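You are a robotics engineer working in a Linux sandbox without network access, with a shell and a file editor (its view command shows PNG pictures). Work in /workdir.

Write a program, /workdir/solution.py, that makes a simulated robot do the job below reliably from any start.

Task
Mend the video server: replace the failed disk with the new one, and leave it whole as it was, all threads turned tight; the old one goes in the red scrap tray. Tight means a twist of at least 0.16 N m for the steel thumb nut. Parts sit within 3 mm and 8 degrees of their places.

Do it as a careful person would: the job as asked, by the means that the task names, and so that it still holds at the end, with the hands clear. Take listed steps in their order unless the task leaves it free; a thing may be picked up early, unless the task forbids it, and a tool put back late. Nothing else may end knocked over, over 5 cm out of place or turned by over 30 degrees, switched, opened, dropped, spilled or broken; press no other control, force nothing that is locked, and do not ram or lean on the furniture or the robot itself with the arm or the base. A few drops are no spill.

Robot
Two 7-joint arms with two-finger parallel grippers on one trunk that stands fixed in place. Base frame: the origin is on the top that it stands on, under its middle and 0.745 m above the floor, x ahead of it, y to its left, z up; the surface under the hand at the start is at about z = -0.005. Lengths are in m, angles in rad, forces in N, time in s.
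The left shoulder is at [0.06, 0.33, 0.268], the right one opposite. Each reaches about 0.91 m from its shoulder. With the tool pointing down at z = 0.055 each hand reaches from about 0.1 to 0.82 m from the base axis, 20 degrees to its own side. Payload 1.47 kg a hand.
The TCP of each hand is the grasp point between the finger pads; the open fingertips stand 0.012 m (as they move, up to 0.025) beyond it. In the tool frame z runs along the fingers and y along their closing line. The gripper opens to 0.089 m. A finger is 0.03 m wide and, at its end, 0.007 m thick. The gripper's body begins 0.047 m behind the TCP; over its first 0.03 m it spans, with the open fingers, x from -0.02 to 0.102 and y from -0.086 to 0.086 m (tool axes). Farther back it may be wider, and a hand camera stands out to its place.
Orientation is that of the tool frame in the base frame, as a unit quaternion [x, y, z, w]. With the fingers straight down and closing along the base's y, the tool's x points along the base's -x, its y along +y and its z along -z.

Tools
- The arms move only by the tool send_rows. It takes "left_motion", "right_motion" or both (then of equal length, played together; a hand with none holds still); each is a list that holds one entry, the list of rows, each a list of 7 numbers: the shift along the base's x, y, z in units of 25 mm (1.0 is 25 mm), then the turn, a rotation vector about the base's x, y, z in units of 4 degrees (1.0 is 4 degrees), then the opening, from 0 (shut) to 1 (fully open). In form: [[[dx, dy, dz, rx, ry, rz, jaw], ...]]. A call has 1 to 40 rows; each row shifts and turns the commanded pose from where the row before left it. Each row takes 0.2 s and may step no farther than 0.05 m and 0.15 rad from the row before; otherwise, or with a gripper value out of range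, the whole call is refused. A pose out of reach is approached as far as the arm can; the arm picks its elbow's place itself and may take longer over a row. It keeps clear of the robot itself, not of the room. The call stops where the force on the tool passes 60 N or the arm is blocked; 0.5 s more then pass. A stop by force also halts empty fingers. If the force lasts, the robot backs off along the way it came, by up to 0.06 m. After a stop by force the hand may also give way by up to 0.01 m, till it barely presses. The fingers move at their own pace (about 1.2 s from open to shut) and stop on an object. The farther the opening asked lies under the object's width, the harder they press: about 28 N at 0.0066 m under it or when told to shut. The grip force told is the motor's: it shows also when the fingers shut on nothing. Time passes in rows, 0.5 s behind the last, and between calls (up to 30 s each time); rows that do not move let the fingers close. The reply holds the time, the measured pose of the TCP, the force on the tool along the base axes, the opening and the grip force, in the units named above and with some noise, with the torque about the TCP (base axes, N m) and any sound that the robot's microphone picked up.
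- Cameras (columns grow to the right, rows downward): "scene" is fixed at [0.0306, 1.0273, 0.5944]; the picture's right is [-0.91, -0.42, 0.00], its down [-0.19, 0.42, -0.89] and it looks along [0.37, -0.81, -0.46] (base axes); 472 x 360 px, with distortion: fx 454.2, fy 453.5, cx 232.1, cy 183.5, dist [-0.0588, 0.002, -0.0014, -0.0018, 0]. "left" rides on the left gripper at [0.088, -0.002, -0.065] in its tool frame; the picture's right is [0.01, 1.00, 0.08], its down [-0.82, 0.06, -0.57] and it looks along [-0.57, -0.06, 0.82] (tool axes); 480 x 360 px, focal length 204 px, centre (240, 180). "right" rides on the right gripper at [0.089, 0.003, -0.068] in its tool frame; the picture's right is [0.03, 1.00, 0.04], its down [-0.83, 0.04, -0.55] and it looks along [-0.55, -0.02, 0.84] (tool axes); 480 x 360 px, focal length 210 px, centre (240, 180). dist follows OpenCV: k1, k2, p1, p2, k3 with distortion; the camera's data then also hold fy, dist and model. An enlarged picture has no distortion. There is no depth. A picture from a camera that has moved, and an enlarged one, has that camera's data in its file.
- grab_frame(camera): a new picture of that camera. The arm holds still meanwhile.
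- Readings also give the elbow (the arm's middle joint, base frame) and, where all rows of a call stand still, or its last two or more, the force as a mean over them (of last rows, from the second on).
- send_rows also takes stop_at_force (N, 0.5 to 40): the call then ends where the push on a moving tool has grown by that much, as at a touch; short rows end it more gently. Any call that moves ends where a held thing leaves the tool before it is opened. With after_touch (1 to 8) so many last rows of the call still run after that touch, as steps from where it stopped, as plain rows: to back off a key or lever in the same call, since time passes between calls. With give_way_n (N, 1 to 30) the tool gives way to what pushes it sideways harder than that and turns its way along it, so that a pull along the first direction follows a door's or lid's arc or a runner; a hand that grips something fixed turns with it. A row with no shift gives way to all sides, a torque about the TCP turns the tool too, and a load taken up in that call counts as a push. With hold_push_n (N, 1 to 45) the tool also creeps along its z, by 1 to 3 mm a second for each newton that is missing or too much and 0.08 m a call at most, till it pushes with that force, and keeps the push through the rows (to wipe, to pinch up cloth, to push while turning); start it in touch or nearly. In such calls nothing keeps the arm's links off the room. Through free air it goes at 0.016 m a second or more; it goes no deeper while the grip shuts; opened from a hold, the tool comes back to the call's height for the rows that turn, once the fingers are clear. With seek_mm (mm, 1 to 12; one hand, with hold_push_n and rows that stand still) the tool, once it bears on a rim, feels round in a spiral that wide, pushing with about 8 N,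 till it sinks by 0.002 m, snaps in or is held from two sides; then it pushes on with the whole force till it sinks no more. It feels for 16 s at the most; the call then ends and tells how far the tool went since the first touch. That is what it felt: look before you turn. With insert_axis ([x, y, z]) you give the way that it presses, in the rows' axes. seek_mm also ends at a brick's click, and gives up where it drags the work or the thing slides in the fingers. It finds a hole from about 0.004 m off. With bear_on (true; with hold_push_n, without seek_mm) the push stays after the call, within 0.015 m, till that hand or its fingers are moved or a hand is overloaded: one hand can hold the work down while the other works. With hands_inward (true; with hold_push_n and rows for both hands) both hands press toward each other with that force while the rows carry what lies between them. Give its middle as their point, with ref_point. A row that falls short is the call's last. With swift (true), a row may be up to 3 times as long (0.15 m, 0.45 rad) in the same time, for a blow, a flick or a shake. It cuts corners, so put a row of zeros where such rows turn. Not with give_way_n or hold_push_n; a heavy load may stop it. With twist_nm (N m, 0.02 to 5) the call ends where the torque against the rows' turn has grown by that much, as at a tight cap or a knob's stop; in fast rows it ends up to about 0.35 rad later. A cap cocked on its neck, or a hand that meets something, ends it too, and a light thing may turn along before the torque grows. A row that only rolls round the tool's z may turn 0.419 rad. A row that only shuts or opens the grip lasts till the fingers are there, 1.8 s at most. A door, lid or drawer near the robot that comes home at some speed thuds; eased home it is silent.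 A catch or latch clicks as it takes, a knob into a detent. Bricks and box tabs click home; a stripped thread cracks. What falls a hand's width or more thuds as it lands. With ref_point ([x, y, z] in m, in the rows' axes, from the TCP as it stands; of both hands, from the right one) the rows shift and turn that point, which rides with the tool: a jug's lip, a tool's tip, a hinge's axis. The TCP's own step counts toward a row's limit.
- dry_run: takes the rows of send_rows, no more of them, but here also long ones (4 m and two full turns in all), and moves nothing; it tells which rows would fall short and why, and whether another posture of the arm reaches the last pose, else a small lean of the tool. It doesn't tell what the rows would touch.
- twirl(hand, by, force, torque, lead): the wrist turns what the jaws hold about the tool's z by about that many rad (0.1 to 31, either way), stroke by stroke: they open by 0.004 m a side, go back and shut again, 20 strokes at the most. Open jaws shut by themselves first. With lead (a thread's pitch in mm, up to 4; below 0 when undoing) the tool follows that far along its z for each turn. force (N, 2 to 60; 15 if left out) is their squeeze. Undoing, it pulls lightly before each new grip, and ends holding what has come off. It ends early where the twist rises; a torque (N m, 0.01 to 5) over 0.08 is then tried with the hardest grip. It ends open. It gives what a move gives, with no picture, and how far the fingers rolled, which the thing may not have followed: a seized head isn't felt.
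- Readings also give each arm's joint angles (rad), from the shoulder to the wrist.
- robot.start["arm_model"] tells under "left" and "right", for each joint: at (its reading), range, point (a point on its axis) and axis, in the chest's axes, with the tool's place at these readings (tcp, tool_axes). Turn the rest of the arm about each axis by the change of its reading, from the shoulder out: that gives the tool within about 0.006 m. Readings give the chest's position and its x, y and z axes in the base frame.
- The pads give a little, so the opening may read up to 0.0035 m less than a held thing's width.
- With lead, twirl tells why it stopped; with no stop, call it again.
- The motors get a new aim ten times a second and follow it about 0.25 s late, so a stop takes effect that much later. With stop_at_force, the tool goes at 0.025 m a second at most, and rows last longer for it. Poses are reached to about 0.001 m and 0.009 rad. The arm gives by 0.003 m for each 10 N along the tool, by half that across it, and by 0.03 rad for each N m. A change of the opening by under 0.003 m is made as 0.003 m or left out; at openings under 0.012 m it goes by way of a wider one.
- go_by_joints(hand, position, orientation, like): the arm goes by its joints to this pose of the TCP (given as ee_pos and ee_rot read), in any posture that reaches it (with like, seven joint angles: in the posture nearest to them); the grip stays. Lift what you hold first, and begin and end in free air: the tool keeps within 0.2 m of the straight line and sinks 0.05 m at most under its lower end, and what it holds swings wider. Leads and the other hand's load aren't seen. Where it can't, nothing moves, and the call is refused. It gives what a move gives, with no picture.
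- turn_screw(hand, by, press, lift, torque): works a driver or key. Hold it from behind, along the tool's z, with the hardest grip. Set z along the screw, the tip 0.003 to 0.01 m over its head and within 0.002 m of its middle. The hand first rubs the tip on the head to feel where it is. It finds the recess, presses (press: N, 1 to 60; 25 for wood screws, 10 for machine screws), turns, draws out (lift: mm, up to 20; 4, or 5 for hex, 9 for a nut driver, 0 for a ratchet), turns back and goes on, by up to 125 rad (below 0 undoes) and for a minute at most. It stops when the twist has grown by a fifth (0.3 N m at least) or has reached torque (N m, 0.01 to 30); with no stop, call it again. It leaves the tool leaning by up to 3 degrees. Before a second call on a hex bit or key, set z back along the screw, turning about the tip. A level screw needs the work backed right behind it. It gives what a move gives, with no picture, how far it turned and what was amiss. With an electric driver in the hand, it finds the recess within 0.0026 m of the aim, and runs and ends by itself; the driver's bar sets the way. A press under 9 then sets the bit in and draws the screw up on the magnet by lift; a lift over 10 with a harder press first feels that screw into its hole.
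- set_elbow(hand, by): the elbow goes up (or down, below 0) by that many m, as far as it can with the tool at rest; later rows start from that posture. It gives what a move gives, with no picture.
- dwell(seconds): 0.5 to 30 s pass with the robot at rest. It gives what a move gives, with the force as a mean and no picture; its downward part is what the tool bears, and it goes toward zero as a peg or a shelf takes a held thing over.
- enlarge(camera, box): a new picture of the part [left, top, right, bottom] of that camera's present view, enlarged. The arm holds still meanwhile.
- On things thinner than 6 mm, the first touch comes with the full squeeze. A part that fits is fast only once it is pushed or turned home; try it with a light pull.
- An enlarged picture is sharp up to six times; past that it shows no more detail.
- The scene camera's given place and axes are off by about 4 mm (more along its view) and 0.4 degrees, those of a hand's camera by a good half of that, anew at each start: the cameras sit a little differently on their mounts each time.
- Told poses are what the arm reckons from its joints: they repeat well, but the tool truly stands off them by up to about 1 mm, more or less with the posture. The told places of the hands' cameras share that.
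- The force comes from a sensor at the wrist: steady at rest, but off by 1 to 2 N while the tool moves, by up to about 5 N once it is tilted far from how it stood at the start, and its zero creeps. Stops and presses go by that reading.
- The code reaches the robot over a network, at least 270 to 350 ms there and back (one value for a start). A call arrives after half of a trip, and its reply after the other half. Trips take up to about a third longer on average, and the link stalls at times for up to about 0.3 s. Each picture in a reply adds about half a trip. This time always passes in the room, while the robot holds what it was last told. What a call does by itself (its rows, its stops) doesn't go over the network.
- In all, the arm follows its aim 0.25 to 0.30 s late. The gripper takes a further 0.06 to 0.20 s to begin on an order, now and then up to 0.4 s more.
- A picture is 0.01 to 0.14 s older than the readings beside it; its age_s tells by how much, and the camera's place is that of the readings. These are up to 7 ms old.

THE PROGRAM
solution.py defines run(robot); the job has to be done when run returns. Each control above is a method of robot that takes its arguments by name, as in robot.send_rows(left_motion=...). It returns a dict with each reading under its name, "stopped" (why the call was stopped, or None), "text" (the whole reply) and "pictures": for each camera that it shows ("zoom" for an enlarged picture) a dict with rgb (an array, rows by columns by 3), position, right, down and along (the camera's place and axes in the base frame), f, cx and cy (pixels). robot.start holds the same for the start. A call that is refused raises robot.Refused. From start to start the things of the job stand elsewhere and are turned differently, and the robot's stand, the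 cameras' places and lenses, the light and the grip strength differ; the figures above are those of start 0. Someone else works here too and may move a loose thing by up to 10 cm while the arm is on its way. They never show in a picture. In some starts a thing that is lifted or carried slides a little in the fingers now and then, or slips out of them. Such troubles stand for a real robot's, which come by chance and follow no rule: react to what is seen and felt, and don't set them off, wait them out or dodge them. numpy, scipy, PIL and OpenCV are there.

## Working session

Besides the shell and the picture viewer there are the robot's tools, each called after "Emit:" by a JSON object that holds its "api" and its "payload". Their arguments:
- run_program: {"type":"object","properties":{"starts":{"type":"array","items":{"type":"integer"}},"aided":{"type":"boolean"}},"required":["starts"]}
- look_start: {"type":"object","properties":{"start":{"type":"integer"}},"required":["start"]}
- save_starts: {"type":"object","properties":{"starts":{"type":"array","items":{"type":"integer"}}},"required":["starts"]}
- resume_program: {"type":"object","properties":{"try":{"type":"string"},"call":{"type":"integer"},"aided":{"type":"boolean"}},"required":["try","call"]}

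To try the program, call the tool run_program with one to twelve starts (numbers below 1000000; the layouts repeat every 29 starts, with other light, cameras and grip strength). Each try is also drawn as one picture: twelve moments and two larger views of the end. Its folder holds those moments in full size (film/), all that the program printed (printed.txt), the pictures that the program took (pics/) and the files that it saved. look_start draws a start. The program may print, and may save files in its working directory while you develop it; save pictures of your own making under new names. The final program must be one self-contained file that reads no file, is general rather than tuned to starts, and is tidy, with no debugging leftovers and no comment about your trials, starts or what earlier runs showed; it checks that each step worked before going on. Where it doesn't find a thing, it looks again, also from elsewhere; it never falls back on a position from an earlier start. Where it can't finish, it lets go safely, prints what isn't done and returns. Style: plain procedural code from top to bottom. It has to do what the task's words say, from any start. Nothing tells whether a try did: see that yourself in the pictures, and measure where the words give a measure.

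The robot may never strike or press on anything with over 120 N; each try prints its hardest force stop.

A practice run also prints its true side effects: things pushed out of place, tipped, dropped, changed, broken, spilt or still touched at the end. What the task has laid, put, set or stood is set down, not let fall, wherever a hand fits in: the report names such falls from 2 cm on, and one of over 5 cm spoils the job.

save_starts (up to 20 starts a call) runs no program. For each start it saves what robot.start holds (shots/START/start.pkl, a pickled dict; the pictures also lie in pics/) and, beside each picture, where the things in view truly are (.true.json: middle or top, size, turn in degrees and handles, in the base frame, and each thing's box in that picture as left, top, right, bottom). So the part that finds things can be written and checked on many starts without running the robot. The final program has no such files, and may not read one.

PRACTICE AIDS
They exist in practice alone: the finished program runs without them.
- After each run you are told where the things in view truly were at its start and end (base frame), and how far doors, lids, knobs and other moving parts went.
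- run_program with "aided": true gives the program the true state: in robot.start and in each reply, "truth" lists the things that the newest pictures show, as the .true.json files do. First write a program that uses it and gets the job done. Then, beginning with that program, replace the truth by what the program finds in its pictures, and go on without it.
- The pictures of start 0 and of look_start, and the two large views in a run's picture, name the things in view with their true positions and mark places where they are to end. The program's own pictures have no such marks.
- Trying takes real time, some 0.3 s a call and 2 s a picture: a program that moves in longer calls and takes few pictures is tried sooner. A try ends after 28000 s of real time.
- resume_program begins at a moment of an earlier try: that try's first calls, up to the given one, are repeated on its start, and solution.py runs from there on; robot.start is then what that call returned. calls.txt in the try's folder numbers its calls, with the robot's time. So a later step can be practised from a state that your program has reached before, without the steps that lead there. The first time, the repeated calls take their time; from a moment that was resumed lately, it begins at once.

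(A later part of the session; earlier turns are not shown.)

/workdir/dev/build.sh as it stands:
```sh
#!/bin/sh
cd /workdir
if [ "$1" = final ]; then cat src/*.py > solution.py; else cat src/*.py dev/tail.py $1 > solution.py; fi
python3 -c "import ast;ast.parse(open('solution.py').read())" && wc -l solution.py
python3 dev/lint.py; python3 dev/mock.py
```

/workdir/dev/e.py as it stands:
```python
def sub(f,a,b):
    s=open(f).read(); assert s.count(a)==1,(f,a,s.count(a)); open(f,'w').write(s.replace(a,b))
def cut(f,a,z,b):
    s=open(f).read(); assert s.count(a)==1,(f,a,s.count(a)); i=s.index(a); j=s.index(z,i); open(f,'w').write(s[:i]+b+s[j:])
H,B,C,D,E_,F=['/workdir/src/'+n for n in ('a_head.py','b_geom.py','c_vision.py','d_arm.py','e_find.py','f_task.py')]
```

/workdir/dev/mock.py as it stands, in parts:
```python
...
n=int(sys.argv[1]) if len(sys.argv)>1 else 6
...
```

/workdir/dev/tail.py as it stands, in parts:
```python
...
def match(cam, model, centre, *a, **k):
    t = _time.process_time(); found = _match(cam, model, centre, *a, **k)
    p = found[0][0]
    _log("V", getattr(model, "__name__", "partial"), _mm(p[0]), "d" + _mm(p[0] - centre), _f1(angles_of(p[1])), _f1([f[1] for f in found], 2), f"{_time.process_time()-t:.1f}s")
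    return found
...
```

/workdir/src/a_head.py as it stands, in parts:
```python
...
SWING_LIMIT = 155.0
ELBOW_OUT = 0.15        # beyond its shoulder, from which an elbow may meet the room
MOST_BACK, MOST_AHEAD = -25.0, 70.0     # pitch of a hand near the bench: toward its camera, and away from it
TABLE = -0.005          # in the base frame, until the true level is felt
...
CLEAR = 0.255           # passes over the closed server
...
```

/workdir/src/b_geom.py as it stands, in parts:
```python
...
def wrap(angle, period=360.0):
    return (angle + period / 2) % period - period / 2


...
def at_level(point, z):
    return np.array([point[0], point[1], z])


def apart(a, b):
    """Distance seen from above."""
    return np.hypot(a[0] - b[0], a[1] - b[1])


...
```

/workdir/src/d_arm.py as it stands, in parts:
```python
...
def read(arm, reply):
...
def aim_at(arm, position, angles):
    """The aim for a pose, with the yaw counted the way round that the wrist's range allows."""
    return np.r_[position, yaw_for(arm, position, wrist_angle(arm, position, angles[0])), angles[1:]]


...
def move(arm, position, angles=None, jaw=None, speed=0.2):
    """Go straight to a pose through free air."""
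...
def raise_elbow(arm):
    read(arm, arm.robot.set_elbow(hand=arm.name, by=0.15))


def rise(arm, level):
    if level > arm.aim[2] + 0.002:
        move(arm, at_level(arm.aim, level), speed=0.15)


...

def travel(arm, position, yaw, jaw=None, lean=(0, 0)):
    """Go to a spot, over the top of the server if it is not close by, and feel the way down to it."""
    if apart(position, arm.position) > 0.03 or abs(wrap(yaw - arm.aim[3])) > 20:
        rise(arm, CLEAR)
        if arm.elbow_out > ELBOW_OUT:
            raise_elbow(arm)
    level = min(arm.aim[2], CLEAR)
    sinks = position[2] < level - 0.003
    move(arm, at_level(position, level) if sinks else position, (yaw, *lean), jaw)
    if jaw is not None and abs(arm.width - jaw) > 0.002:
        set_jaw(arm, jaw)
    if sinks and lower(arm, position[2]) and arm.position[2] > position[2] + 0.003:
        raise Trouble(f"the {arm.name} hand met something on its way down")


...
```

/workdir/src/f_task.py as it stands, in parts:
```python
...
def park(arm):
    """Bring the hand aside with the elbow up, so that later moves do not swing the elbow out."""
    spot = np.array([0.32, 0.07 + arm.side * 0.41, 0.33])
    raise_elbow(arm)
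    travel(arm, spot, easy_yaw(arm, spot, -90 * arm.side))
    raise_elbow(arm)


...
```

Emit:
{"api": "run_program", "payload": {"starts": [2048,47,134,192,4]}}

```text
start 2048: the program ran to its end; ended at 38 s after 29 calls; force stops 0; side effects: none; picture: runs/061_start2048/film.png
truly, at the start (base frame, m): server lid middle [0.297, 0.167, 0.198], turned -85.0 degrees; new disk middle [0.313, -0.009, 0.086], turned 94.0 degrees; steel thumb nut middle [0.289, 0.261, 0.197], turned -79.0 degrees; steel thumb nut middle [0.305, 0.073, 0.197], turned -85.0 degrees; red scrap tray top [0.323, -0.154, 0.005], turned 94.0 degrees; teal t-shirt middle [0.525, -0.411, 0.036], its own corners (two of the hem, then the upper outer ends) [[0.533, -0.539, -0.003], [0.502, -0.401, -0.004], [0.658, -0.501, -0.004], [0.47, -0.491, -0.004]], the middle of its top edge [0.548, -0.276, 0.0], 13% lying open; grey tote middle [0.546, -0.409, 0.034], turned 4.0 degrees; video server middle [0.297, 0.167, 0.101], turned -85.0 degrees; grey kitting board middle [0.299, 0.181, 0.016], turned -86.0 degrees
truly, at the end (base frame, m): server lid middle [0.297, 0.167, 0.198], turned -85.0 degrees; new disk middle [0.313, -0.009, 0.086], turned 94.0 degrees; steel thumb nut middle [0.289, 0.261, 0.197], turned -79.0 degrees; steel thumb nut middle [0.305, 0.073, 0.197], turned -85.0 degrees; red scrap tray top [0.323, -0.154, 0.005], turned 94.0 degrees; server leaflet middle [0.568, 0.535, 0.124], turned -88.0 degrees; teal t-shirt middle [0.525, -0.411, 0.036], its own corners (two of the hem, then the upper outer ends) [[0.533, -0.539, -0.003], [0.502, -0.401, -0.004], [0.658, -0.501, -0.004], [0.47, -0.491, -0.004]], the middle of its top edge [0.548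, -0.276, 0.0], 13% lying open; red scrap tray middle [0.323, -0.154, 0.019], turned 94.0 degrees; grey tote middle [0.546, -0.409, 0.034], turned 4.0 degrees; video server middle [0.297, 0.167, 0.101], turned -85.0 degrees
left y [16, 26, 28, 29, 31, 32, 33] xmin -0.08 J [-0.1  -0.64 -0.29]
right y [-48, -38, -39, -40, -40, -41, -41, -42, -42, -42, -41, -42, -41, -40, -40, -39, -38, -36] xmin -0.1 J [ 0.16 -0.76 -0.13]

start 47: the program ran to its end; ended at 50 s after 40 calls; force stops 0; side effects: none; picture: runs/061_start47/film.png
truly, at the start (base frame, m): server lid middle [0.297, 0.166, 0.198], turned -85.0 degrees; new disk middle [0.313, -0.01, 0.086], turned 94.0 degrees; steel thumb nut middle [0.29, 0.26, 0.197], turned -73.0 degrees; steel thumb nut middle [0.305, 0.073, 0.197], turned -85.0 degrees; red scrap tray top [0.323, -0.154, 0.005], turned 94.0 degrees; teal t-shirt middle [0.525, -0.411, 0.036], its own corners (two of the hem, then the upper outer ends) [[0.533, -0.539, -0.003], [0.502, -0.401, -0.004], [0.658, -0.501, -0.004], [0.47, -0.491, -0.004]], the middle of its top edge [0.548, -0.276, 0.0], 13% lying open; video server middle [0.297, 0.166, 0.101], turned -85.0 degrees; grey tote middle [0.546, -0.409, 0.034], turned 4.0 degrees; red scrap tray middle [0.323, -0.154, 0.019], turned 94.0 degrees; grey kitting board middle [0.3, 0.18, 0.016], turned -86.0 degrees
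truly, at the end (base frame, m): server lid middle [0.297, 0.166, 0.198], turned -85.0 degrees; new disk middle [0.313, -0.01, 0.086], turned 94.0 degrees; steel thumb nut middle [0.29, 0.26, 0.197], turned -73.0 degrees; steel thumb nut middle [0.305, 0.073, 0.197], turned -85.0 degrees; red scrap tray top [0.323, -0.154, 0.005], turned 94.0 degrees; server leaflet middle [0.568, 0.535, 0.124], turned -88.0 degrees; teal t-shirt middle [0.525, -0.411, 0.036], its own corners (two of the hem, then the upper outer ends) [[0.533, -0.539, -0.003], [0.502, -0.401, -0.004], [0.658, -0.501, -0.004], [0.47, -0.491, -0.004]], the middle of its top edge [0.548, -0.276, 0.0], 13% lying open; red scrap tray middle [0.323, -0.154, 0.019], turned 94.0 degrees; grey tote middle [0.546, -0.409, 0.034], turned 4.0 degrees; video server middle [0.297, 0.166, 0.101], turned -85.0 degrees
left y [50, 44, 42, 40, 38, 35, 33, 31, 28, 27, 25, 23, 22, 21, 20, 20, 19, 20] xmin -0.15 J [-1.07 -0.67  0.38]
right y [-54, -39, -39, -38, -38, -37, -37, -36, -35, -34, -34, -33, -31, -30, -29, -27, -26, -24] xmin -0.09 J [-0.47 -0.79  0.27]

start 134: the program ran to its end; ended at 36 s after 29 calls; force stops 0; side effects: none; picture: runs/061_start134/film.png
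truly, at the start (base frame, m): server lid middle [0.297, 0.167, 0.198], turned -85.0 degrees; new disk middle [0.313, -0.009, 0.086], turned 94.0 degrees; steel thumb nut middle [0.289, 0.26, 0.197], turned -73.0 degrees; steel thumb nut middle [0.305, 0.073, 0.197], turned -85.0 degrees; red scrap tray top [0.323, -0.154, 0.005], turned 94.0 degrees; teal t-shirt middle [0.525, -0.411, 0.036], its own corners (two of the hem, then the upper outer ends) [[0.533, -0.539, -0.003], [0.502, -0.401, -0.004], [0.658, -0.501, -0.004], [0.47, -0.491, -0.004]], the middle of its top edge [0.548, -0.276, 0.0], 13% lying open; video server middle [0.297, 0.167, 0.101], turned -85.0 degrees; grey tote middle [0.546, -0.409, 0.034], turned 4.0 degrees; green kitting board middle [0.484, 0.193, 0.731], turned -86.0 degrees; steel power box middle [0.484, 0.193, 0.769], turned -86.0 degrees; red scrap tray middle [0.323, -0.154, 0.019], turned 94.0 degrees; grey kitting board middle [0.3, 0.18, 0.016], turned -86.0 degrees; brass thumb nut middle [0.394, -0.099, 0.739], turned -86.0 degrees
truly, at the end (base frame, m): server lid middle [0.297, 0.167, 0.198], turned -85.0 degrees; new disk middle [0.313, -0.009, 0.086], turned 94.0 degrees; steel thumb nut middle [0.289, 0.26, 0.197], turned -73.0 degrees; steel thumb nut middle [0.305, 0.073, 0.197], turned -85.0 degrees; red scrap tray top [0.323, -0.154, 0.005], turned 94.0 degrees; server leaflet middle [0.568, 0.535, 0.124], turned -88.0 degrees; teal t-shirt middle [0.525, -0.411, 0.036], its own corners (two of the hem, then the upper outer ends) [[0.533, -0.539, -0.003], [0.502, -0.401, -0.004], [0.658, -0.501, -0.004], [0.47, -0.491, -0.004]], the middle of its top edge [0.548, -0.276, 0.0], 13% lying open; red scrap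 tray middle [0.323, -0.154, 0.019], turned 94.0 degrees; grey tote middle [0.546, -0.409, 0.034], turned 4.0 degrees; video server middle [0.297, 0.167, 0.101], turned -85.0 degrees
left y [54, 41, 39, 38, 36, 35, 33, 32, 31, 30, 28, 27, 26, 25, 24, 23, 23, 22] xmin -0.09 J [-0.88 -0.63  0.25]
right y [-20, -25, -25, -25, -25, -26, -27] xmin -0.1 J [-0.31 -0.77  0.18]

start 192: the program ran to its end; ended at 54 s after 40 calls; force stops 0; side effects: none; picture: runs/061_start192/film.png
truly, at the start (base frame, m): server lid middle [0.297, 0.167, 0.198], turned -85.0 degrees; new disk middle [0.313, -0.009, 0.086], turned 94.0 degrees; steel thumb nut middle [0.289, 0.261, 0.197], turned -77.0 degrees; steel thumb nut middle [0.305, 0.073, 0.197], turned -85.0 degrees; red scrap tray top [0.323, -0.154, 0.005], turned 94.0 degrees; video server middle [0.297, 0.167, 0.101], turned -85.0 degrees; grey kitting board middle [0.299, 0.181, 0.016], turned -86.0 degrees; teal t-shirt middle [0.525, -0.411, 0.036], its own corners (two of the hem, then the upper outer ends) [[0.533, -0.539, -0.003], [0.502, -0.401, -0.004], [0.658, -0.501, -0.004], [0.47, -0.491, -0.004]], the middle of its top edge [0.548, -0.276, 0.0], 13% lying open; red scrap tray middle [0.323, -0.154, 0.019], turned 94.0 degrees; grey tote middle [0.546, -0.409, 0.034], turned 4.0 degrees
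truly, at the end (base frame, m): server lid middle [0.297, 0.167, 0.198], turned -85.0 degrees; new disk middle [0.313, -0.009, 0.086], turned 94.0 degrees; steel thumb nut middle [0.289, 0.261, 0.197], turned -77.0 degrees; steel thumb nut middle [0.305, 0.073, 0.197], turned -85.0 degrees; red scrap tray top [0.323, -0.154, 0.005], turned 94.0 degrees; server leaflet middle [0.568, 0.535, 0.124], turned -88.0 degrees; teal t-shirt middle [0.525, -0.411, 0.036], its own corners (two of the hem, then the upper outer ends) [[0.533, -0.539, -0.003], [0.502, -0.401, -0.004], [0.658, -0.501, -0.004], [0.47, -0.491, -0.004]], the middle of its top edge [0.548, -0.276, 0.0], 13% lying open; red scrap tray middle [0.323, -0.154, 0.019], turned 94.0 degrees; grey tote middle [0.546, -0.409, 0.034], turned 4.0 degrees; video server middle [0.297, 0.167, 0.101], turned -85.0 degrees
left y [49, 43, 42, 40, 39, 38, 36, 35, 33, 32, 30, 29, 28, 26, 25, 24, 24, 23] xmin -0.1 J [-0.78 -0.62  0.18]
right y [-52, -36, -35, -34, -32, -31, -29, -28, -26, -25, -23, -22, -20, -18, -17, -15, -13, -11] xmin -0.09 J [-1.11 -1.02  0.58]

start 4: the program ran to its end; ended at 53 s after 40 calls; force stops 0; side effects: none; picture: runs/061_start4/film.png
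truly, at the start (base frame, m): server lid middle [0.346, 0.146, 0.205], turned -78.0 degrees; new disk middle [0.348, -0.03, 0.093], turned 94.0 degrees; steel thumb nut middle [0.327, 0.238, 0.204], turned -78.0 degrees; steel thumb nut middle [0.365, 0.054, 0.204], turned -78.0 degrees; red scrap tray top [0.364, -0.17, 0.012], turned 97.0 degrees; video server middle [0.346, 0.146, 0.108], turned -78.0 degrees; grey kitting board middle [0.336, 0.159, 0.023], turned -86.0 degrees; red scrap tray middle [0.364, -0.17, 0.025], turned 97.0 degrees; teal t-shirt middle [0.56, -0.432, 0.043], its own corners (two of the hem, then the upper outer ends) [[0.568, -0.561, 0.004], [0.536, -0.422, 0.004], [0.693, -0.523, 0.003], [0.504, -0.512, 0.003]], the middle of its top edge [0.583, -0.298, 0.007], 13% lying open; server leaflet middle [0.604, 0.478, 0.131], turned -84.0 degrees
truly, at the end (base frame, m): server lid middle [0.346, 0.146, 0.205], turned -78.0 degrees; new disk middle [0.348, -0.03, 0.093], turned 94.0 degrees; steel thumb nut middle [0.327, 0.238, 0.204], turned -78.0 degrees; steel thumb nut middle [0.365, 0.054, 0.204], turned -78.0 degrees; red scrap tray top [0.364, -0.17, 0.012], turned 97.0 degrees; red scrap tray middle [0.364, -0.17, 0.025], turned 97.0 degrees; server leaflet middle [0.604, 0.478, 0.131], turned -84.0 degrees; teal t-shirt middle [0.56, -0.432, 0.043], its own corners (two of the hem, then the upper outer ends) [[0.568, -0.561, 0.004], [0.536, -0.422, 0.004], [0.693, -0.523, 0.003], [0.504, -0.512, 0.003]], the middle of its top edge [0.583, -0.298, 0.007], 13% lying open; video server middle [0.346, 0.146, 0.108], turned -78.0 degrees; grey tote middle [0.581, -0.431, 0.044], turned 4.0 degrees
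left y [52, 37, 36, 36, 34, 33, 32, 31, 30, 29, 28, 27, 26, 24, 24, 23, 22, 21] xmin -0.07 J [-0.94 -0.64  0.29]
right y [-56, -38, -37, -35, -34, -32, -31, -30, -28, -26, -25, -23, -22, -20, -18, -16, -15, -13] xmin -0.09 J [-1.02 -0.98  0.56]
```

```bash
cd /workdir && python3 - <<'E'
exec(open('dev/e.py').read())
sub(H,"ELBOW_OUT = 0.15        # beyond its shoulder, from which an elbow may meet the room\n","ELBOW_OUT = 0.10        # beyond its shoulder; from there it is raised, to keep it off the walls\n")
cut(D,"def travel(arm","    if jaw is not None and abs(arm.width",'''def cross(arm, position, angles, jaw):
    """Go a long way in legs, and draw the elbow in where it has swung out."""
    goal = aim_at(arm, position, angles)
    count = int(max(apart(goal, arm.aim) / 0.15, abs(goal[3] - arm.aim[3]) / 90)) + 1
    for leg in np.linspace(arm.aim, goal, count + 1)[1:]:
        if arm.elbow_out > ELBOW_OUT:
            raise_elbow(arm)
        move(arm, leg[:3], leg[3:], jaw)


def travel(arm, position, yaw, jaw=None, lean=(0, 0)):
    """Go to a spot, over the top of the server if it is not close by, and feel the way down to it."""
    far = apart(position, arm.position) > 0.03 or abs(wrap(yaw - arm.aim[3])) > 20
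    if far:
        rise(arm, CLEAR)
    level = min(arm.aim[2], CLEAR)
    sinks = position[2] < level - 0.003
    go = cross if far else move
    go(arm, at_level(position, level) if sinks else position, (yaw, *lean), jaw)
''')
sub(F,"""    \"\"\"Bring the hand aside with the elbow up, so that later moves do not swing the elbow out.\"\"\"
    spot = np.array([0.32, 0.07 + arm.side * 0.41, 0.33])
    raise_elbow(arm)
""","""    \"\"\"Bring the hand aside, with the elbow up.\"\"\"
    spot = np.array([0.32, 0.07 + arm.side * 0.41, 0.33])
""")
E
grep -n "cross" src/*.py; sed -n '/^def raise_elbow/,/^def land/p' src/d_arm.py; sh dev/build.sh
cat > dev/elb.py <<'E'
import re,sys,glob,numpy as np
for d in sorted(glob.glob(f'/workdir/runs/{sys.argv[1]}_*')):
    rows={'l':[],'r':[]}; n=dict(l=0,r=0)
    for l in open(d+'/log.txt'):
        m=re.match(r'\s*(\d+)\s+\d+ M (\w) (\S+).* E\((.*?)\) J\((.*?)\)',l)
        if m:
            rows[m[2]].append((int(m[1]),m[3],*map(float,m[4].split(','))))
            n[m[2]]+=m[3]=='raise_elbow<cross'
    out=d.split('start')[1]
    for h,s in(('l',1),('r',-1)):
        r=rows[h]; k=next(i for i,x in enumerate(r) if x[1]=='raise_elbow<park'); r=r[k:]
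        o=max(r,key=lambda x:s*x[3]); i=min(rows[h],key=lambda x:s*x[3])
        out+=f" | {h} out {o[3]:.2f}@{o[0]} in {i[3]:.2f}@{i[0]} back {min(x[2] for x in rows[h]):.2f} raises {n[h]}"
    print(out)
E
```

```text
src/c_vision.py:35:    side = radius * unit(np.cross(UP, eye))
src/c_vision.py:205:        slopes = [((project(cam, position + arms + 1e-5 * (f[:3] + np.cross(f[3:], arms))) - at) * normal).sum(1)
src/d_arm.py:132:def cross(arm, position, angles, jaw):
src/d_arm.py:149:    go = cross if far else move
src/e_find.py:168:    """Gives (across, value) such that across @ point = value on the line from the hand's camera to a pose."""
src/e_find.py:170:    across = np.eye(3) - np.outer(ray, ray)
src/e_find.py:171:    return across, across @ seen[0]
src/e_find.py:189:        across, value = line_of_sight(arm, must_sight(arm, NUT, (top, UPRIGHT), reach=0.024))
src/e_find.py:190:        lines.append((across, value))
src/e_find.py:191:        equations.append((np.hstack([across, -across @ arm.turn]), value))
def raise_elbow(arm):
    read(arm, arm.robot.set_elbow(hand=arm.name, by=0.15))


def rise(arm, level):
    if level > arm.aim[2] + 0.002:
        move(arm, at_level(arm.aim, level), speed=0.15)


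def lower(arm, level, beyond=0.0, force=5.0):
    """Go down to a level, and slowly at most so far beyond it. Tells whether the hand met something."""
    way = max(arm.aim[2] - level + beyond, 0.001)
    slow = min(way, beyond + 0.004)
    steps = []
    for length, most in ((way - slow, 0.02), (slow, 0.0015)):
        count = int(np.ceil(length / most))
        steps += [step(arm.jaw, -length / count * UP) for _ in range(count)]
    play(arm, steps, stop_at_force=force)
    return bool(arm.stopped)


def cross(arm, position, angles, jaw):
    """Go a long way in legs, and draw the elbow in where it has swung out."""
    goal = aim_at(arm, position, angles)
    count = int(max(apart(goal, arm.aim) / 0.15, abs(goal[3] - arm.aim[3]) / 90)) + 1
    for leg in np.linspace(arm.aim, goal, count + 1)[1:]:
        if arm.elbow_out > ELBOW_OUT:
            raise_elbow(arm)
        move(arm, leg[:3], leg[3:], jaw)


def travel(arm, position, yaw, jaw=None, lean=(0, 0)):
    """Go to a spot, over the top of the server if it is not close by, and feel the way down to it."""
    far = apart(position, arm.position) > 0.03 or abs(wrap(yaw - arm.aim[3])) > 20
    if far:
        rise(arm, CLEAR)
    level = min(arm.aim[2], CLEAR)
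    sinks = position[2] < level - 0.003
    go = cross if far else move
    go(arm, at_level(position, level) if sinks else position, (yaw, *lean), jaw)
    if jaw is not None and abs(arm.width - jaw) > 0.002:
        set_jaw(arm, jaw)
    if sinks and lower(arm, position[2]) and arm.position[2] > position[2] + 0.003:
        raise Trouble(f"the {arm.name} hand met something on its way down")


def land(arm, level, doubt, force=4.0):
1329 solution.py
unused: []
long lines: []
mock: 297 calls 639s: The server is mended.
mock faults ok
```

```bash
cd /workdir && sed -i 's/^def cross(/def move_far(/; s/go = cross if far/go = move_far if far/' src/d_arm.py && sed -i 's/raise_elbow<cross/raise_elbow<move_far/' dev/elb.py && sh dev/build.sh && python3 -c "print([(n,n%29) for n in (2048,2077,2106,2063,2092,2049,2050,2051,2052,2053,2054,2055)])"
```

```text
1329 solution.py
unused: []
long lines: []
mock: 297 calls 639s: The server is mended.
mock faults ok
[(2048, 18), (2077, 18), (2106, 18), (2063, 4), (2092, 4), (2049, 19), (2050, 20), (2051, 21), (2052, 22), (2053, 23), (2054, 24), (2055, 25)]
```

Emit:
{"api": "run_program", "payload": {"starts": [2048,2077,2106,2063,2092,2049,2050,2051,2052,2053,2054,2055]}}

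```text
start 2048: the program ran to its end; ended at 970 s after 404 calls; force stops 0; side effects: none; picture: runs/062_start2048/film.png
truly, at the start (base frame, m): server lid middle [0.297, 0.167, 0.198], turned -85.0 degrees; new disk middle [0.313, -0.009, 0.086], turned 94.0 degrees; steel thumb nut middle [0.289, 0.261, 0.197], turned -79.0 degrees; steel thumb nut middle [0.305, 0.073, 0.197], turned -85.0 degrees; red scrap tray top [0.323, -0.154, 0.005], turned 94.0 degrees; teal t-shirt middle [0.525, -0.411, 0.036], its own corners (two of the hem, then the upper outer ends) [[0.533, -0.539, -0.003], [0.502, -0.401, -0.004], [0.658, -0.501, -0.004], [0.47, -0.491, -0.004]], the middle of its top edge [0.548, -0.276, 0.0], 13% lying open; grey tote middle [0.546, -0.409, 0.034], turned 4.0 degrees; video server middle [0.297, 0.167, 0.101], turned -85.0 degrees; grey kitting board middle [0.299, 0.181, 0.016], turned -86.0 degrees
truly, at the end (base frame, m): server lid middle [0.298, 0.168, 0.198], turned -85.0 degrees; steel thumb nut middle [0.288, 0.26, 0.197], turned -10.0 degrees; steel thumb nut middle [0.305, 0.073, 0.197], turned -19.0 degrees; failed disk middle [0.321, -0.152, 0.09], turned -86.0 degrees; red scrap tray top [0.323, -0.154, 0.005], turned 94.0 degrees; server leaflet middle [0.568, 0.535, 0.124], turned -88.0 degrees; teal t-shirt middle [0.525, -0.411, 0.036], its own corners (two of the hem, then the upper outer ends) [[0.533, -0.539, -0.003], [0.502, -0.401, -0.004], [0.658, -0.501, -0.004], [0.47, -0.491, -0.004]], the middle of its top edge [0.548, -0.276, 0.0], 13% lying open; red scrap tray middle [0.323, -0.154, 0.019], turned 94.0 degrees; grey tote middle [0.546, -0.409, 0.034], turned 4.0 degrees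; video server middle [0.297, 0.167, 0.101], turned -85.0 degrees
The server is mended.

start 2077: the program ran to its end; ended at 1241 s after 572 calls; force stops 0; side effects: none; picture: runs/062_start2077/film.png
truly, at the start (base frame, m): server lid middle [0.297, 0.167, 0.198], turned -85.0 degrees; new disk middle [0.313, -0.009, 0.086], turned 94.0 degrees; steel thumb nut middle [0.289, 0.26, 0.197], turned -73.0 degrees; steel thumb nut middle [0.305, 0.073, 0.197], turned -85.0 degrees; red scrap tray top [0.323, -0.154, 0.005], turned 94.0 degrees; video server middle [0.297, 0.167, 0.101], turned -85.0 degrees; green kitting board middle [0.484, 0.193, 0.731], turned -86.0 degrees; server leaflet middle [0.568, 0.535, 0.124], turned -88.0 degrees; steel power box middle [0.484, 0.193, 0.769], turned -86.0 degrees; teal t-shirt middle [0.525, -0.411, 0.036], its own corners (two of the hem, then the upper outer ends) [[0.533, -0.539, -0.003], [0.502, -0.401, -0.004], [0.658, -0.501, -0.004], [0.47, -0.491, -0.004]], the middle of its top edge [0.548, -0.276, 0.0], 13% lying open; red scrap tray middle [0.323, -0.154, 0.019], turned 94.0 degrees; brass thumb nut middle [0.394, -0.099, 0.739], turned -86.0 degrees; grey tote middle [0.546, -0.409, 0.034], turned 4.0 degrees; grey kitting board middle [0.299, 0.18, 0.016], turned -86.0 degrees; battery strap middle [0.469, -0.098, 0.743], turned -86.0 degrees
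truly, at the end (base frame, m): server lid middle [0.297, 0.168, 0.198], turned -85.0 degrees; steel thumb nut middle [0.289, 0.261, 0.197], turned 138.0 degrees; steel thumb nut middle [0.305, 0.073, 0.197], turned -39.0 degrees; failed disk middle [0.322, -0.152, 0.09], turned -86.0 degrees; red scrap tray top [0.323, -0.154, 0.005], turned 94.0 degrees; server leaflet middle [0.568, 0.535, 0.124], turned -88.0 degrees; teal t-shirt middle [0.525, -0.411, 0.036], its own corners (two of the hem, then the upper outer ends) [[0.533, -0.539, -0.003], [0.502, -0.401, -0.004], [0.658, -0.501, -0.004], [0.47, -0.491, -0.004]], the middle of its top edge [0.548, -0.276, 0.0], 13% lying open; red scrap tray middle [0.323, -0.154, 0.019], turned 94.0 degrees; grey tote middle [0.546, -0.409, 0.034], turned 4.0 degrees; video server middle [0.297, 0.167, 0.101], turned -85.0 degrees
taking off the left nut: the left nut slipped out of the fingers
screwing on the right nut: the right nut slid in the fingers
The server is mended.

start 2106: the program ran to its end; ended at 953 s after 393 calls; force stops 0; side effects: none; picture: runs/062_start2106/film.png
truly, at the start (base frame, m): server lid middle [0.297, 0.167, 0.198], turned -85.0 degrees; new disk middle [0.313, -0.009, 0.086], turned 94.0 degrees; steel thumb nut middle [0.29, 0.261, 0.197], turned -67.0 degrees; steel thumb nut middle [0.305, 0.073, 0.197], turned -85.0 degrees; red scrap tray top [0.323, -0.154, 0.005], turned 94.0 degrees; green kitting board middle [0.484, 0.193, 0.731], turned -86.0 degrees; teal t-shirt middle [0.525, -0.411, 0.036], its own corners (two of the hem, then the upper outer ends) [[0.533, -0.539, -0.003], [0.502, -0.401, -0.004], [0.658, -0.501, -0.004], [0.47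, -0.491, -0.004]], the middle of its top edge [0.548, -0.276, 0.0], 13% lying open; red scrap tray middle [0.323, -0.154, 0.019], turned 94.0 degrees; terminal block middle [0.365, 0.46, 0.744], turned -86.0 degrees; video server middle [0.297, 0.167, 0.101], turned -85.0 degrees; grey tote middle [0.546, -0.409, 0.034], turned 4.0 degrees; terminal block middle [0.363, 0.497, 0.744], turned -86.0 degrees; terminal block middle [0.36, 0.534, 0.744], turned -86.0 degrees; orange fuse middle [0.443, 0.502, 0.742], turned -86.0 degrees
truly, at the end (base frame, m): server lid middle [0.297, 0.168, 0.198], turned -85.0 degrees; steel thumb nut middle [0.29, 0.261, 0.197], turned 5.0 degrees; steel thumb nut middle [0.305, 0.074, 0.197], turned -12.0 degrees; failed disk middle [0.323, -0.155, 0.09], turned -86.0 degrees; red scrap tray top [0.323, -0.154, 0.005], turned 94.0 degrees; server leaflet middle [0.568, 0.535, 0.124], turned -88.0 degrees; teal t-shirt middle [0.525, -0.411, 0.036], its own corners (two of the hem, then the upper outer ends) [[0.533, -0.539, -0.003], [0.502, -0.401, -0.004], [0.658, -0.501, -0.004], [0.47, -0.491, -0.004]], the middle of its top edge [0.548, -0.276, 0.0], 13% lying open; red scrap tray middle [0.323, -0.154, 0.019], turned 94.0 degrees; grey tote middle [0.546, -0.409, 0.034], turned 4.0 degrees; video server middle [0.297, 0.167, 0.101], turned -85.0 degrees; terminal block middle [0.363, 0.497, 0.744], turned -86.0 degrees; terminal block middle [0.365, 0.46, 0.744], turned -86.0 degrees; terminal block middle [0.36, 0.534, 0.744], turned -86.0 degrees; terminal block middle [0.358, 0.571, 0.744], turned -86.0 degrees; orange fuse middle [0.443, 0.502, 0.742], turned -86.0 degrees; purple fuse middle [0.44, 0.539, 0.742], turned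 -86.0 degrees
The server is mended.

start 2063: the program ran to its end; ended at 1013 s after 402 calls; force stops 0; side effects: none; picture: runs/062_start2063/film.png
truly, at the start (base frame, m): server lid middle [0.346, 0.146, 0.205], turned -78.0 degrees; new disk middle [0.348, -0.03, 0.093], turned 94.0 degrees; steel thumb nut middle [0.327, 0.238, 0.204], turned -78.0 degrees; steel thumb nut middle [0.365, 0.054, 0.204], turned -78.0 degrees; red scrap tray top [0.364, -0.17, 0.012], turned 97.0 degrees; video server middle [0.346, 0.146, 0.108], turned -78.0 degrees; red scrap tray middle [0.364, -0.17, 0.025], turned 97.0 degrees; grey kitting board middle [0.336, 0.159, 0.023], turned -86.0 degrees; teal t-shirt middle [0.56, -0.432, 0.043], its own corners (two of the hem, then the upper outer ends) [[0.568, -0.561, 0.004], [0.536, -0.422, 0.004], [0.693, -0.523, 0.003], [0.504, -0.512, 0.003]], the middle of its top edge [0.583, -0.298, 0.007], 13% lying open; server leaflet middle [0.604, 0.478, 0.131], turned -84.0 degrees; grey tote middle [0.581, -0.431, 0.044], turned 4.0 degrees
truly, at the end (base frame, m): server lid middle [0.347, 0.148, 0.205], turned -78.0 degrees; steel thumb nut middle [0.327, 0.238, 0.204], turned -19.0 degrees; steel thumb nut middle [0.366, 0.054, 0.204], turned -21.0 degrees; failed disk middle [0.363, -0.171, 0.097], turned -83.0 degrees; red scrap tray top [0.364, -0.17, 0.012], turned 97.0 degrees; red scrap tray middle [0.364, -0.17, 0.025], turned 97.0 degrees; server leaflet middle [0.604, 0.478, 0.131], turned -84.0 degrees; teal t-shirt middle [0.56, -0.432, 0.043], its own corners (two of the hem, then the upper outer ends) [[0.568, -0.561, 0.004], [0.536, -0.422, 0.004], [0.693, -0.523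, 0.003], [0.504, -0.512, 0.003]], the middle of its top edge [0.583, -0.298, 0.007], 13% lying open; video server middle [0.347, 0.146, 0.108], turned -78.0 degrees; grey tote middle [0.581, -0.431, 0.044], turned 4.0 degrees
The server is mended.

start 2092: the program ran to its end; ended at 1047 s after 405 calls; force stops 0; side effects: none; picture: runs/062_start2092/film.png
truly, at the start (base frame, m): server lid middle [0.346, 0.146, 0.205], turned -78.0 degrees; new disk middle [0.348, -0.03, 0.093], turned 94.0 degrees; steel thumb nut middle [0.327, 0.238, 0.204], turned -78.0 degrees; steel thumb nut middle [0.365, 0.054, 0.204], turned -78.0 degrees; red scrap tray top [0.364, -0.17, 0.012], turned 97.0 degrees; teal t-shirt middle [0.56, -0.432, 0.043], its own corners (two of the hem, then the upper outer ends) [[0.568, -0.561, 0.004], [0.536, -0.422, 0.004], [0.693, -0.523, 0.003], [0.504, -0.512, 0.003]], the middle of its top edge [0.583, -0.298, 0.007], 13% lying open; grey tote middle [0.581, -0.431, 0.044], turned 4.0 degrees; red scrap tray middle [0.364, -0.17, 0.025], turned 97.0 degrees; video server middle [0.346, 0.146, 0.108], turned -78.0 degrees
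truly, at the end (base frame, m): server lid middle [0.346, 0.148, 0.205], turned -78.0 degrees; steel thumb nut middle [0.327, 0.239, 0.204], turned -7.0 degrees; steel thumb nut middle [0.365, 0.054, 0.204], turned -13.0 degrees; failed disk middle [0.365, -0.173, 0.096], turned -84.0 degrees; red scrap tray top [0.364, -0.17, 0.012], turned 97.0 degrees; red scrap tray middle [0.364, -0.17, 0.025], turned 97.0 degrees; server leaflet middle [0.604, 0.478, 0.131], turned -84.0 degrees; teal t-shirt middle [0.56, -0.432, 0.043], its own corners (two of the hem, then the upper outer ends) [[0.568, -0.561, 0.004], [0.536, -0.422, 0.004], [0.693, -0.523, 0.003], [0.504, -0.512, 0.003]], the middle of its top edge [0.583, -0.298, 0.007], 13% lying open; video server middle [0.346, 0.147, 0.108], turned -78.0 degrees; grey tote middle [0.581, -0.431, 0.044], turned 4.0 degrees
The server is mended.

start 2049: the program ran to its end; ended at 1005 s after 400 calls; force stops 0; side effects: none; picture: runs/062_start2049/film.png
truly, at the start (base frame, m): server lid middle [0.342, 0.134, 0.2], turned -83.0 degrees; new disk middle [0.338, -0.064, 0.087], turned 91.0 degrees; steel thumb nut middle [0.331, 0.228, 0.199], turned -83.0 degrees; steel thumb nut middle [0.354, 0.041, 0.199], turned -83.0 degrees; red scrap tray top [0.338, -0.217, 0.007], turned 90.0 degrees; video server middle [0.342, 0.134, 0.102], turned -83.0 degrees
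truly, at the end (base frame, m): server lid middle [0.343, 0.135, 0.2], turned -83.0 degrees; steel thumb nut middle [0.33, 0.228, 0.199], turned -17.0 degrees; steel thumb nut middle [0.353, 0.041, 0.199], turned -17.0 degrees; failed disk middle [0.337, -0.217, 0.091], turned -90.0 degrees; red scrap tray top [0.338, -0.217, 0.007], turned 90.0 degrees; red scrap tray middle [0.338, -0.217, 0.02], turned 90.0 degrees; teal t-shirt middle [0.528, -0.477, 0.037], its own corners (two of the hem, then the upper outer ends) [[0.529, -0.605, -0.002], [0.505, -0.465, -0.002], [0.656, -0.574, -0.002], [0.468, -0.553, -0.002]], the middle of its top edge [0.558, -0.344, 0.001], 13% lying open; server leaflet middle [0.617, 0.427, 0.125], turned -91.0 degrees; grey tote middle [0.549, -0.476, 0.036], turned 1.0 degrees; video server middle [0.342, 0.134, 0.102], turned -83.0 degrees
The server is mended.

start 2050: the program ran to its end; ended at 994 s after 391 calls; force stops 0; side effects: none; picture: runs/062_start2050/film.png
truly, at the start (base frame, m): server lid middle [0.325, 0.134, 0.206], turned -88.0 degrees; new disk middle [0.316, -0.055, 0.093], turned 92.0 degrees; steel thumb nut middle [0.322, 0.228, 0.205], turned -88.0 degrees; steel thumb nut middle [0.328, 0.04, 0.205], turned -88.0 degrees; red scrap tray top [0.327, -0.212, 0.013], turned 95.0 degrees; video server middle [0.325, 0.134, 0.108], turned -88.0 degrees; green kitting board middle [0.493, 0.142, 0.738], turned -88.0 degrees; red scrap tray middle [0.327, -0.212, 0.027], turned 95.0 degrees; grey kitting board middle [0.308, 0.135, 0.024], turned -88.0 degrees
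truly, at the end (base frame, m): server lid middle [0.325, 0.135, 0.205], turned -88.0 degrees; steel thumb nut middle [0.322, 0.228, 0.204], turned -24.0 degrees; steel thumb nut middle [0.329, 0.04, 0.204], turned -21.0 degrees; failed disk middle [0.327, -0.212, 0.097], turned -86.0 degrees; red scrap tray top [0.327, -0.211, 0.013], turned 95.0 degrees; red scrap tray middle [0.327, -0.211, 0.027], turned 95.0 degrees; server leaflet middle [0.58, 0.516, 0.131], turned -85.0 degrees; teal t-shirt middle [0.517, -0.462, 0.044], its own corners (two of the hem, then the upper outer ends) [[0.521, -0.591, 0.004], [0.493, -0.452, 0.004], [0.647, -0.557, 0.004], [0.459, -0.541, 0.004]], the middle of its top edge [0.543, -0.329, 0.007], 13% lying open; grey tote middle [0.537, -0.461, 0.045], turned 2.0 degrees; video server middle [0.325, 0.134, 0.108], turned -88.0 degrees
The server is mended.

start 2051: the program ran to its end; ended at 978 s after 392 calls; force stops 0; side effects: none; picture: runs/062_start2051/film.png
truly, at the start (base frame, m): server lid middle [0.295, 0.098, 0.205], turned -89.0 degrees; new disk middle [0.297, -0.092, 0.092], turned 91.0 degrees; steel thumb nut middle [0.295, 0.192, 0.204], turned -89.0 degrees; steel thumb nut middle [0.296, 0.004, 0.204], turned -89.0 degrees; red scrap tray top [0.306, -0.229, 0.012], turned -96.0 degrees; video server middle [0.295, 0.098, 0.107], turned -89.0 degrees; grey kitting board middle [0.295, 0.098, 0.023], turned -89.0 degrees; server leaflet middle [0.585, 0.466, 0.13], turned -88.0 degrees; red scrap tray middle [0.306, -0.229, 0.026], turned -96.0 degrees
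truly, at the end (base frame, m): server lid middle [0.296, 0.098, 0.205], turned -89.0 degrees; steel thumb nut middle [0.294, 0.192, 0.204], turned -16.0 degrees; steel thumb nut middle [0.296, 0.004, 0.204], turned -20.0 degrees; failed disk middle [0.305, -0.228, 0.096], turned -96.0 degrees; red scrap tray top [0.306, -0.229, 0.012], turned -96.0 degrees; red scrap tray middle [0.306, -0.229, 0.026], turned -96.0 degrees; server leaflet middle [0.585, 0.466, 0.13], turned -88.0 degrees; teal t-shirt middle [0.485, -0.506, 0.043], its own corners (two of the hem, then the upper outer ends) [[0.486, -0.635, 0.003], [0.462, -0.495, 0.003], [0.613, -0.604, 0.003], [0.425, -0.583, 0.003]], the middle of its top edge [0.516, -0.374, 0.006], 13% lying open; grey tote middle [0.506, -0.506, 0.042], turned 1.0 degrees
The server is mended.

start 2052: the program ran to its end; ended at 1082 s after 390 calls; force stops 0; side effects: none; picture: runs/062_start2052/film.png
truly, at the start (base frame, m): server lid middle [0.366, 0.103, 0.202], turned -87.0 degrees; new disk middle [0.375, -0.087, 0.089], turned 93.0 degrees; steel thumb nut middle [0.361, 0.197, 0.2], turned -87.0 degrees; steel thumb nut middle [0.37, 0.009, 0.2], turned -87.0 degrees; red scrap tray top [0.4, -0.223, 0.009], turned 99.0 degrees; video server middle [0.366, 0.103, 0.104], turned -87.0 degrees; grey kitting board middle [0.366, 0.103, 0.02], turned -87.0 degrees
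truly, at the end (base frame, m): server lid middle [0.365, 0.104, 0.201], turned -87.0 degrees; steel thumb nut middle [0.361, 0.197, 0.2], turned -16.0 degrees; steel thumb nut middle [0.37, 0.009, 0.2], turned -15.0 degrees; failed disk middle [0.399, -0.223, 0.093], turned -81.0 degrees; red scrap tray top [0.4, -0.223, 0.009], turned 99.0 degrees; red scrap tray middle [0.4, -0.223, 0.022], turned 99.0 degrees; server leaflet middle [0.643, 0.468, 0.127], turned -89.0 degrees; teal t-shirt middle [0.58, -0.492, 0.039], its own corners (two of the hem, then the upper outer ends) [[0.586, -0.621, 0.0], [0.557, -0.482, 0.0], [0.712, -0.585, 0.0], [0.523, -0.571, 0.0]], the middle of its top edge [0.605, -0.358, 0.003], 13% lying open
The server is mended.

start 2053: the program ran to its end; ended at 1077 s after 431 calls; force stops 0; side effects: none; picture: runs/062_start2053/film.png
truly, at the start (base frame, m): server lid middle [0.345, 0.051, 0.2], turned -94.0 degrees; new disk middle [0.333, -0.138, 0.087], turned 86.0 degrees; steel thumb nut middle [0.352, 0.145, 0.199], turned -94.0 degrees; steel thumb nut middle [0.339, -0.043, 0.199], turned -94.0 degrees; red scrap tray top [0.337, -0.286, 0.007], turned 76.0 degrees; video server middle [0.345, 0.051, 0.102], turned -94.0 degrees; green kitting board middle [0.53, 0.039, 0.732], turned -94.0 degrees; steel power box middle [0.53, 0.039, 0.77], turned -94.0 degrees; terminal block middle [0.443, 0.245, 0.745], turned -94.0 degrees; terminal block middle [0.446, 0.282, 0.745], turned -94.0 degrees; terminal block middle [0.448, 0.319, 0.745], turned -94.0 degrees; red scrap tray middle [0.337, -0.286, 0.021], turned 76.0 degrees; terminal block middle [0.451, 0.356, 0.745], turned -94.0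 degrees; grey kitting board middle [0.345, 0.051, 0.018], turned -94.0 degrees
truly, at the end (base frame, m): server lid middle [0.348, 0.051, 0.2], turned -94.0 degrees; steel thumb nut middle [0.353, 0.145, 0.199], turned -26.0 degrees; steel thumb nut middle [0.34, -0.043, 0.199], turned -32.0 degrees; failed disk middle [0.337, -0.285, 0.091], turned -104.0 degrees; red scrap tray top [0.337, -0.286, 0.007], turned 76.0 degrees; red scrap tray middle [0.337, -0.286, 0.021], turned 76.0 degrees; teal t-shirt middle [0.49, -0.565, 0.038], its own corners (two of the hem, then the upper outer ends) [[0.481, -0.694, -0.001], [0.468, -0.552, -0.002], [0.61, -0.673, -0.002], [0.424, -0.637, -0.002]], the middle of its top edge [0.53, -0.435, 0.001], 13% lying open; grey tote middle [0.51, -0.566, 0.041], turned -4.0 degrees; server leaflet middle [0.655, 0.347, 0.125], turned -96.0 degrees
fitting the new disk: the new disk slipped out of the fingers
fitting the new disk: the new disk slipped out of the fingers
The server is mended.

start 2054: the program ran to its end; ended at 993 s after 392 calls; force stops 0; side effects: none; picture: runs/062_start2054/film.png
truly, at the start (base frame, m): server lid middle [0.34, 0.123, 0.203], turned -87.0 degrees; new disk middle [0.327, -0.071, 0.091], turned 89.0 degrees; steel thumb nut middle [0.335, 0.217, 0.202], turned -87.0 degrees; steel thumb nut middle [0.344, 0.03, 0.202], turned -87.0 degrees; red scrap tray top [0.323, -0.206, 0.01], turned 93.0 degrees; video server middle [0.34, 0.123, 0.106], turned -87.0 degrees; red scrap tray middle [0.323, -0.206, 0.022], turned 93.0 degrees; grey kitting board middle [0.332, 0.119, 0.021], turned -91.0 degrees
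truly, at the end (base frame, m): server lid middle [0.339, 0.124, 0.203], turned -87.0 degrees; steel thumb nut middle [0.335, 0.217, 0.202], turned -22.0 degrees; steel thumb nut middle [0.344, 0.03, 0.202], turned -21.0 degrees; failed disk middle [0.323, -0.205, 0.094], turned -88.0 degrees; red scrap tray top [0.323, -0.206, 0.01], turned 93.0 degrees; red scrap tray middle [0.323, -0.206, 0.022], turned 93.0 degrees; teal t-shirt middle [0.501, -0.491, 0.041], its own corners (two of the hem, then the upper outer ends) [[0.497, -0.619, 0.001], [0.479, -0.478, 0.001], [0.625, -0.593, 0.001], [0.439, -0.565, 0.001]], the middle of its top edge [0.536, -0.359, 0.004], 13% lying open; server leaflet middle [0.621, 0.416, 0.129], turned -90.0 degrees; grey tote middle [0.522, -0.491, 0.038], turned -1.0 degrees; video server middle [0.339, 0.123, 0.105], turned -87.0 degrees
The server is mended.

start 2055: the program ran to its end; ended at 977 s after 389 calls; force stops 0; side effects: none; picture: runs/062_start2055/film.png
truly, at the start (base frame, m): server lid middle [0.367, 0.072, 0.207], turned -94.0 degrees; new disk middle [0.349, -0.097, 0.094], turned 85.0 degrees; steel thumb nut middle [0.374, 0.166, 0.206], turned -94.0 degrees; steel thumb nut middle [0.361, -0.021, 0.206], turned -94.0 degrees; red scrap tray top [0.337, -0.242, 0.014], turned 85.0 degrees; steel power box middle [0.549, 0.077, 0.777], turned -95.0 degrees; green kitting board middle [0.549, 0.077, 0.739], turned -95.0 degrees; terminal block middle [0.465, 0.285, 0.752], turned -95.0 degrees; video server middle [0.367, 0.072, 0.109], turned -94.0 degrees; terminal block middle [0.468, 0.322, 0.752], turned -95.0 degrees; terminal block middle [0.471, 0.358, 0.752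], turned -95.0 degrees; terminal block middle [0.474, 0.395, 0.752], turned -95.0 degrees; red scrap tray middle [0.337, -0.242, 0.026], turned 85.0 degrees
truly, at the end (base frame, m): server lid middle [0.368, 0.073, 0.207], turned -94.0 degrees; steel thumb nut middle [0.374, 0.166, 0.206], turned -28.0 degrees; steel thumb nut middle [0.361, -0.021, 0.206], turned -19.0 degrees; failed disk middle [0.336, -0.242, 0.098], turned -95.0 degrees; red scrap tray top [0.337, -0.242, 0.014], turned 85.0 degrees; red scrap tray middle [0.337, -0.242, 0.026], turned 85.0 degrees; teal t-shirt middle [0.499, -0.526, 0.044], its own corners (two of the hem, then the upper outer ends) [[0.488, -0.654, 0.005], [0.477, -0.513, 0.005], [0.617, -0.635, 0.005], [0.432, -0.597, 0.005]], the middle of its top edge [0.541, -0.397, 0.008], 13% lying open; grey tote middle [0.52, -0.527, 0.043], turned -5.0 degrees; terminal block middle [0.48, 0.469, 0.752], turned -95.0 degrees; terminal block middle [0.477, 0.432, 0.752], turned -95.0 degrees
The server is mended.
```

```bash
cd /workdir && python3 dev/elb.py 062; for d in runs/062_*; do echo $d $(grep "R feel_level" $d/log.txt | awk '{printf "%.1f ", 1000*$5}') ; done; echo; for d in runs/053_start202[0-4]; do echo $d $(grep "R feel_level" $d/log.txt | awk '{printf "%.1f ", 1000*$5}') ; done; grep -h "screw_nut_tight<put_nut_on" runs/062_*/log.txt | grep -v "move<" | grep -o "T-\?[0-9.]* .*" | sed 's/E(.*) J([^)]*)//' | cut -c1-150 | awk '{$1="";$2="";print}' | sed 's/[0-9.]* rad//' | sort | uniq -c
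```

```text
2048 | l out 0.51@390 in 0.11@88 back -0.14 raises 2 | r out -0.47@39 in -0.18@199 back -0.10 raises 5
2049 | l out 0.50@387 in 0.15@82 back -0.12 raises 2 | r out -0.47@187 in -0.20@11 back -0.10 raises 1
2050 | l out 0.48@378 in 0.15@80 back -0.11 raises 2 | r out -0.47@183 in -0.20@11 back -0.10 raises 1
2051 | l out 0.55@378 in 0.13@82 back -0.13 raises 2 | r out -0.50@185 in -0.15@12 back -0.11 raises 2
2052 | l out 0.49@330 in 0.16@80 back -0.09 raises 2 | r out -0.44@186 in -0.20@11 back -0.10 raises 1
2053 | l out 0.48@416 in 0.21@342 back -0.11 raises 3 | r out -0.47@182 in -0.14@274 back -0.10 raises 3
2054 | l out 0.48@379 in 0.17@277 back -0.12 raises 3 | r out -0.47@187 in -0.21@233 back -0.10 raises 2
2055 | l out 0.43@138 in 0.20@77 back -0.10 raises 1 | r out -0.49@186 in -0.19@233 back -0.10 raises 3
2063 | l out 0.46@389 in 0.15@81 back -0.10 raises 2 | r out -0.46@196 in -0.13@12 back -0.10 raises 3
2077 | l out 0.51@558 in 0.12@87 back -0.14 raises 3 | r out -0.45@320 in -0.11@12 back -0.10 raises 3
2092 | l out 0.51@383 in 0.16@81 back -0.12 raises 2 | r out -0.45@190 in -0.20@152 back -0.10 raises 2
2106 | l out 0.51@378 in 0.11@84 back -0.14 raises 2 | r out -0.43@192 in -0.14@13 back -0.10 raises 2
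runs/062_start2048 202.3 186.3 200.2 183.9 181.5 168.7 181.6 204.1 204.1
runs/062_start2049 200.9 184.9 201.4 185.4 181.4 169.2 181.4 204.0 204.0
runs/062_start2050 207.3 191.3 207.3 191.2 181.3 168.8 181.4 203.9 203.9
runs/062_start2051 206.9 190.5 206.4 190.4 181.3 169.2 181.4 203.9 204.1
runs/062_start2052 203.3 187.2 203.5 187.6 181.3 168.9 181.2 203.9 203.9
runs/062_start2053 200.6 184.3 201.6 185.7 181.4 169.4 169.5 169.4 181.6 204.0 203.7
runs/062_start2054 204.8 188.6 204.5 188.4 181.6 169.1 181.3 204.1 204.3
runs/062_start2055 208.9 192.7 208.4 192.3 181.0 168.8 181.3 204.1 204.1
runs/062_start2063 207.6 191.4 206.6 190.4 181.7 169.0 181.3 204.3 204.5
runs/062_start2077 199.9 183.9 200.4 184.2 181.3 169.1 181.3 204.3 203.8
runs/062_start2092 207.2 191.3 206.8 190.7 181.5 169.0 181.5 204.0 204.1
runs/062_start2106 200.5 184.3 200.3 184.2 181.4 169.1 181.4 204.3 204.0

runs/053_start2020 201.1 185.2 201.0 185.0 181.3 168.5 181.3 204.1 203.9
runs/053_start2021 207.5 191.3 207.8 191.5 181.5 169.2 181.2 204.4 204.4
runs/053_start2022 206.2 190.3 206.6 190.3 181.6 169.1 181.5 204.5 204.5
runs/053_start2023 203.9 187.8 203.6 187.6 181.5 168.9 181.3 204.1 204.2
runs/053_start2024 201.6 185.6 201.2 185.4 181.3 168.9 181.2 203.8 203.7
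      1   fingers rolled: 0.017|strokes: 2|stopped: the twist at the wrist rose to the torque asked for
      1   fingers rolled: 12.025|strokes: 9
      1   fingers rolled: 2.67|strokes: 3|stopped: the twist at the wrist rose to the torque asked for
      1   fingers rolled: 2.688|strokes: 3|stopped: the twist at the wrist rose to the torque asked for
      2   fingers rolled: 2.758|strokes: 3|stopped: the twist at the wrist rose to the torque asked for
      2   fingers rolled: 2.775|strokes: 3|stopped: the twist at the wrist rose to the torque asked for
      1   fingers rolled: 2.793|strokes: 3|stopped: the twist at the wrist rose to the torque asked for
      1   fingers rolled: 2.827|strokes: 4|stopped: the twist at the wrist rose to the torque asked for
      1   fingers rolled: 2.845|strokes: 4|stopped: the twist at the wrist rose to the torque asked for
      1   fingers rolled: 2.862|strokes: 3|stopped: the twist at the wrist rose to the torque asked for
      1   fingers rolled: 2.897|strokes: 4|stopped: the twist at the wrist rose to the torque asked for
      1   fingers rolled: 3.089|strokes: 4|stopped: the twist at the wrist rose to the torque asked for
      1   fingers rolled: 3.124|strokes: 4|stopped: the twist at the wrist rose to the torque asked for
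      2   fingers rolled: 3.56|strokes: 4|stopped: the twist at the wrist rose to the torque asked for
      1   fingers rolled: 3.665|strokes: 5|stopped: the twist at the wrist rose to the torque asked for
      1   fingers rolled: 5.114|strokes: 8|stopped: the twist at the wrist rose to the torque asked for
      1   fingers rolled: 5.742|strokes: 4|stopped: the twist at the wrist rose to the torque asked for
      1   fingers rolled: 5.742|strokes: 8
      1   fingers rolled: 6.353|strokes: 6|stopped: the twist at the wrist rose to the torque asked for
      1   fingers rolled: 7.208|strokes: 5|stopped: the twist at the wrist rose to the torque asked for
      1   fingers rolled: 7.261|strokes: 5|stopped: the twist at the wrist rose to the torque asked for
      1   fingers rolled: 7.348|strokes: 7|stopped: the twist at the wrist rose to the torque asked for
      1   fingers rolled: 7.557|strokes: 5|stopped: the twist at the wrist rose to the torque asked for
```

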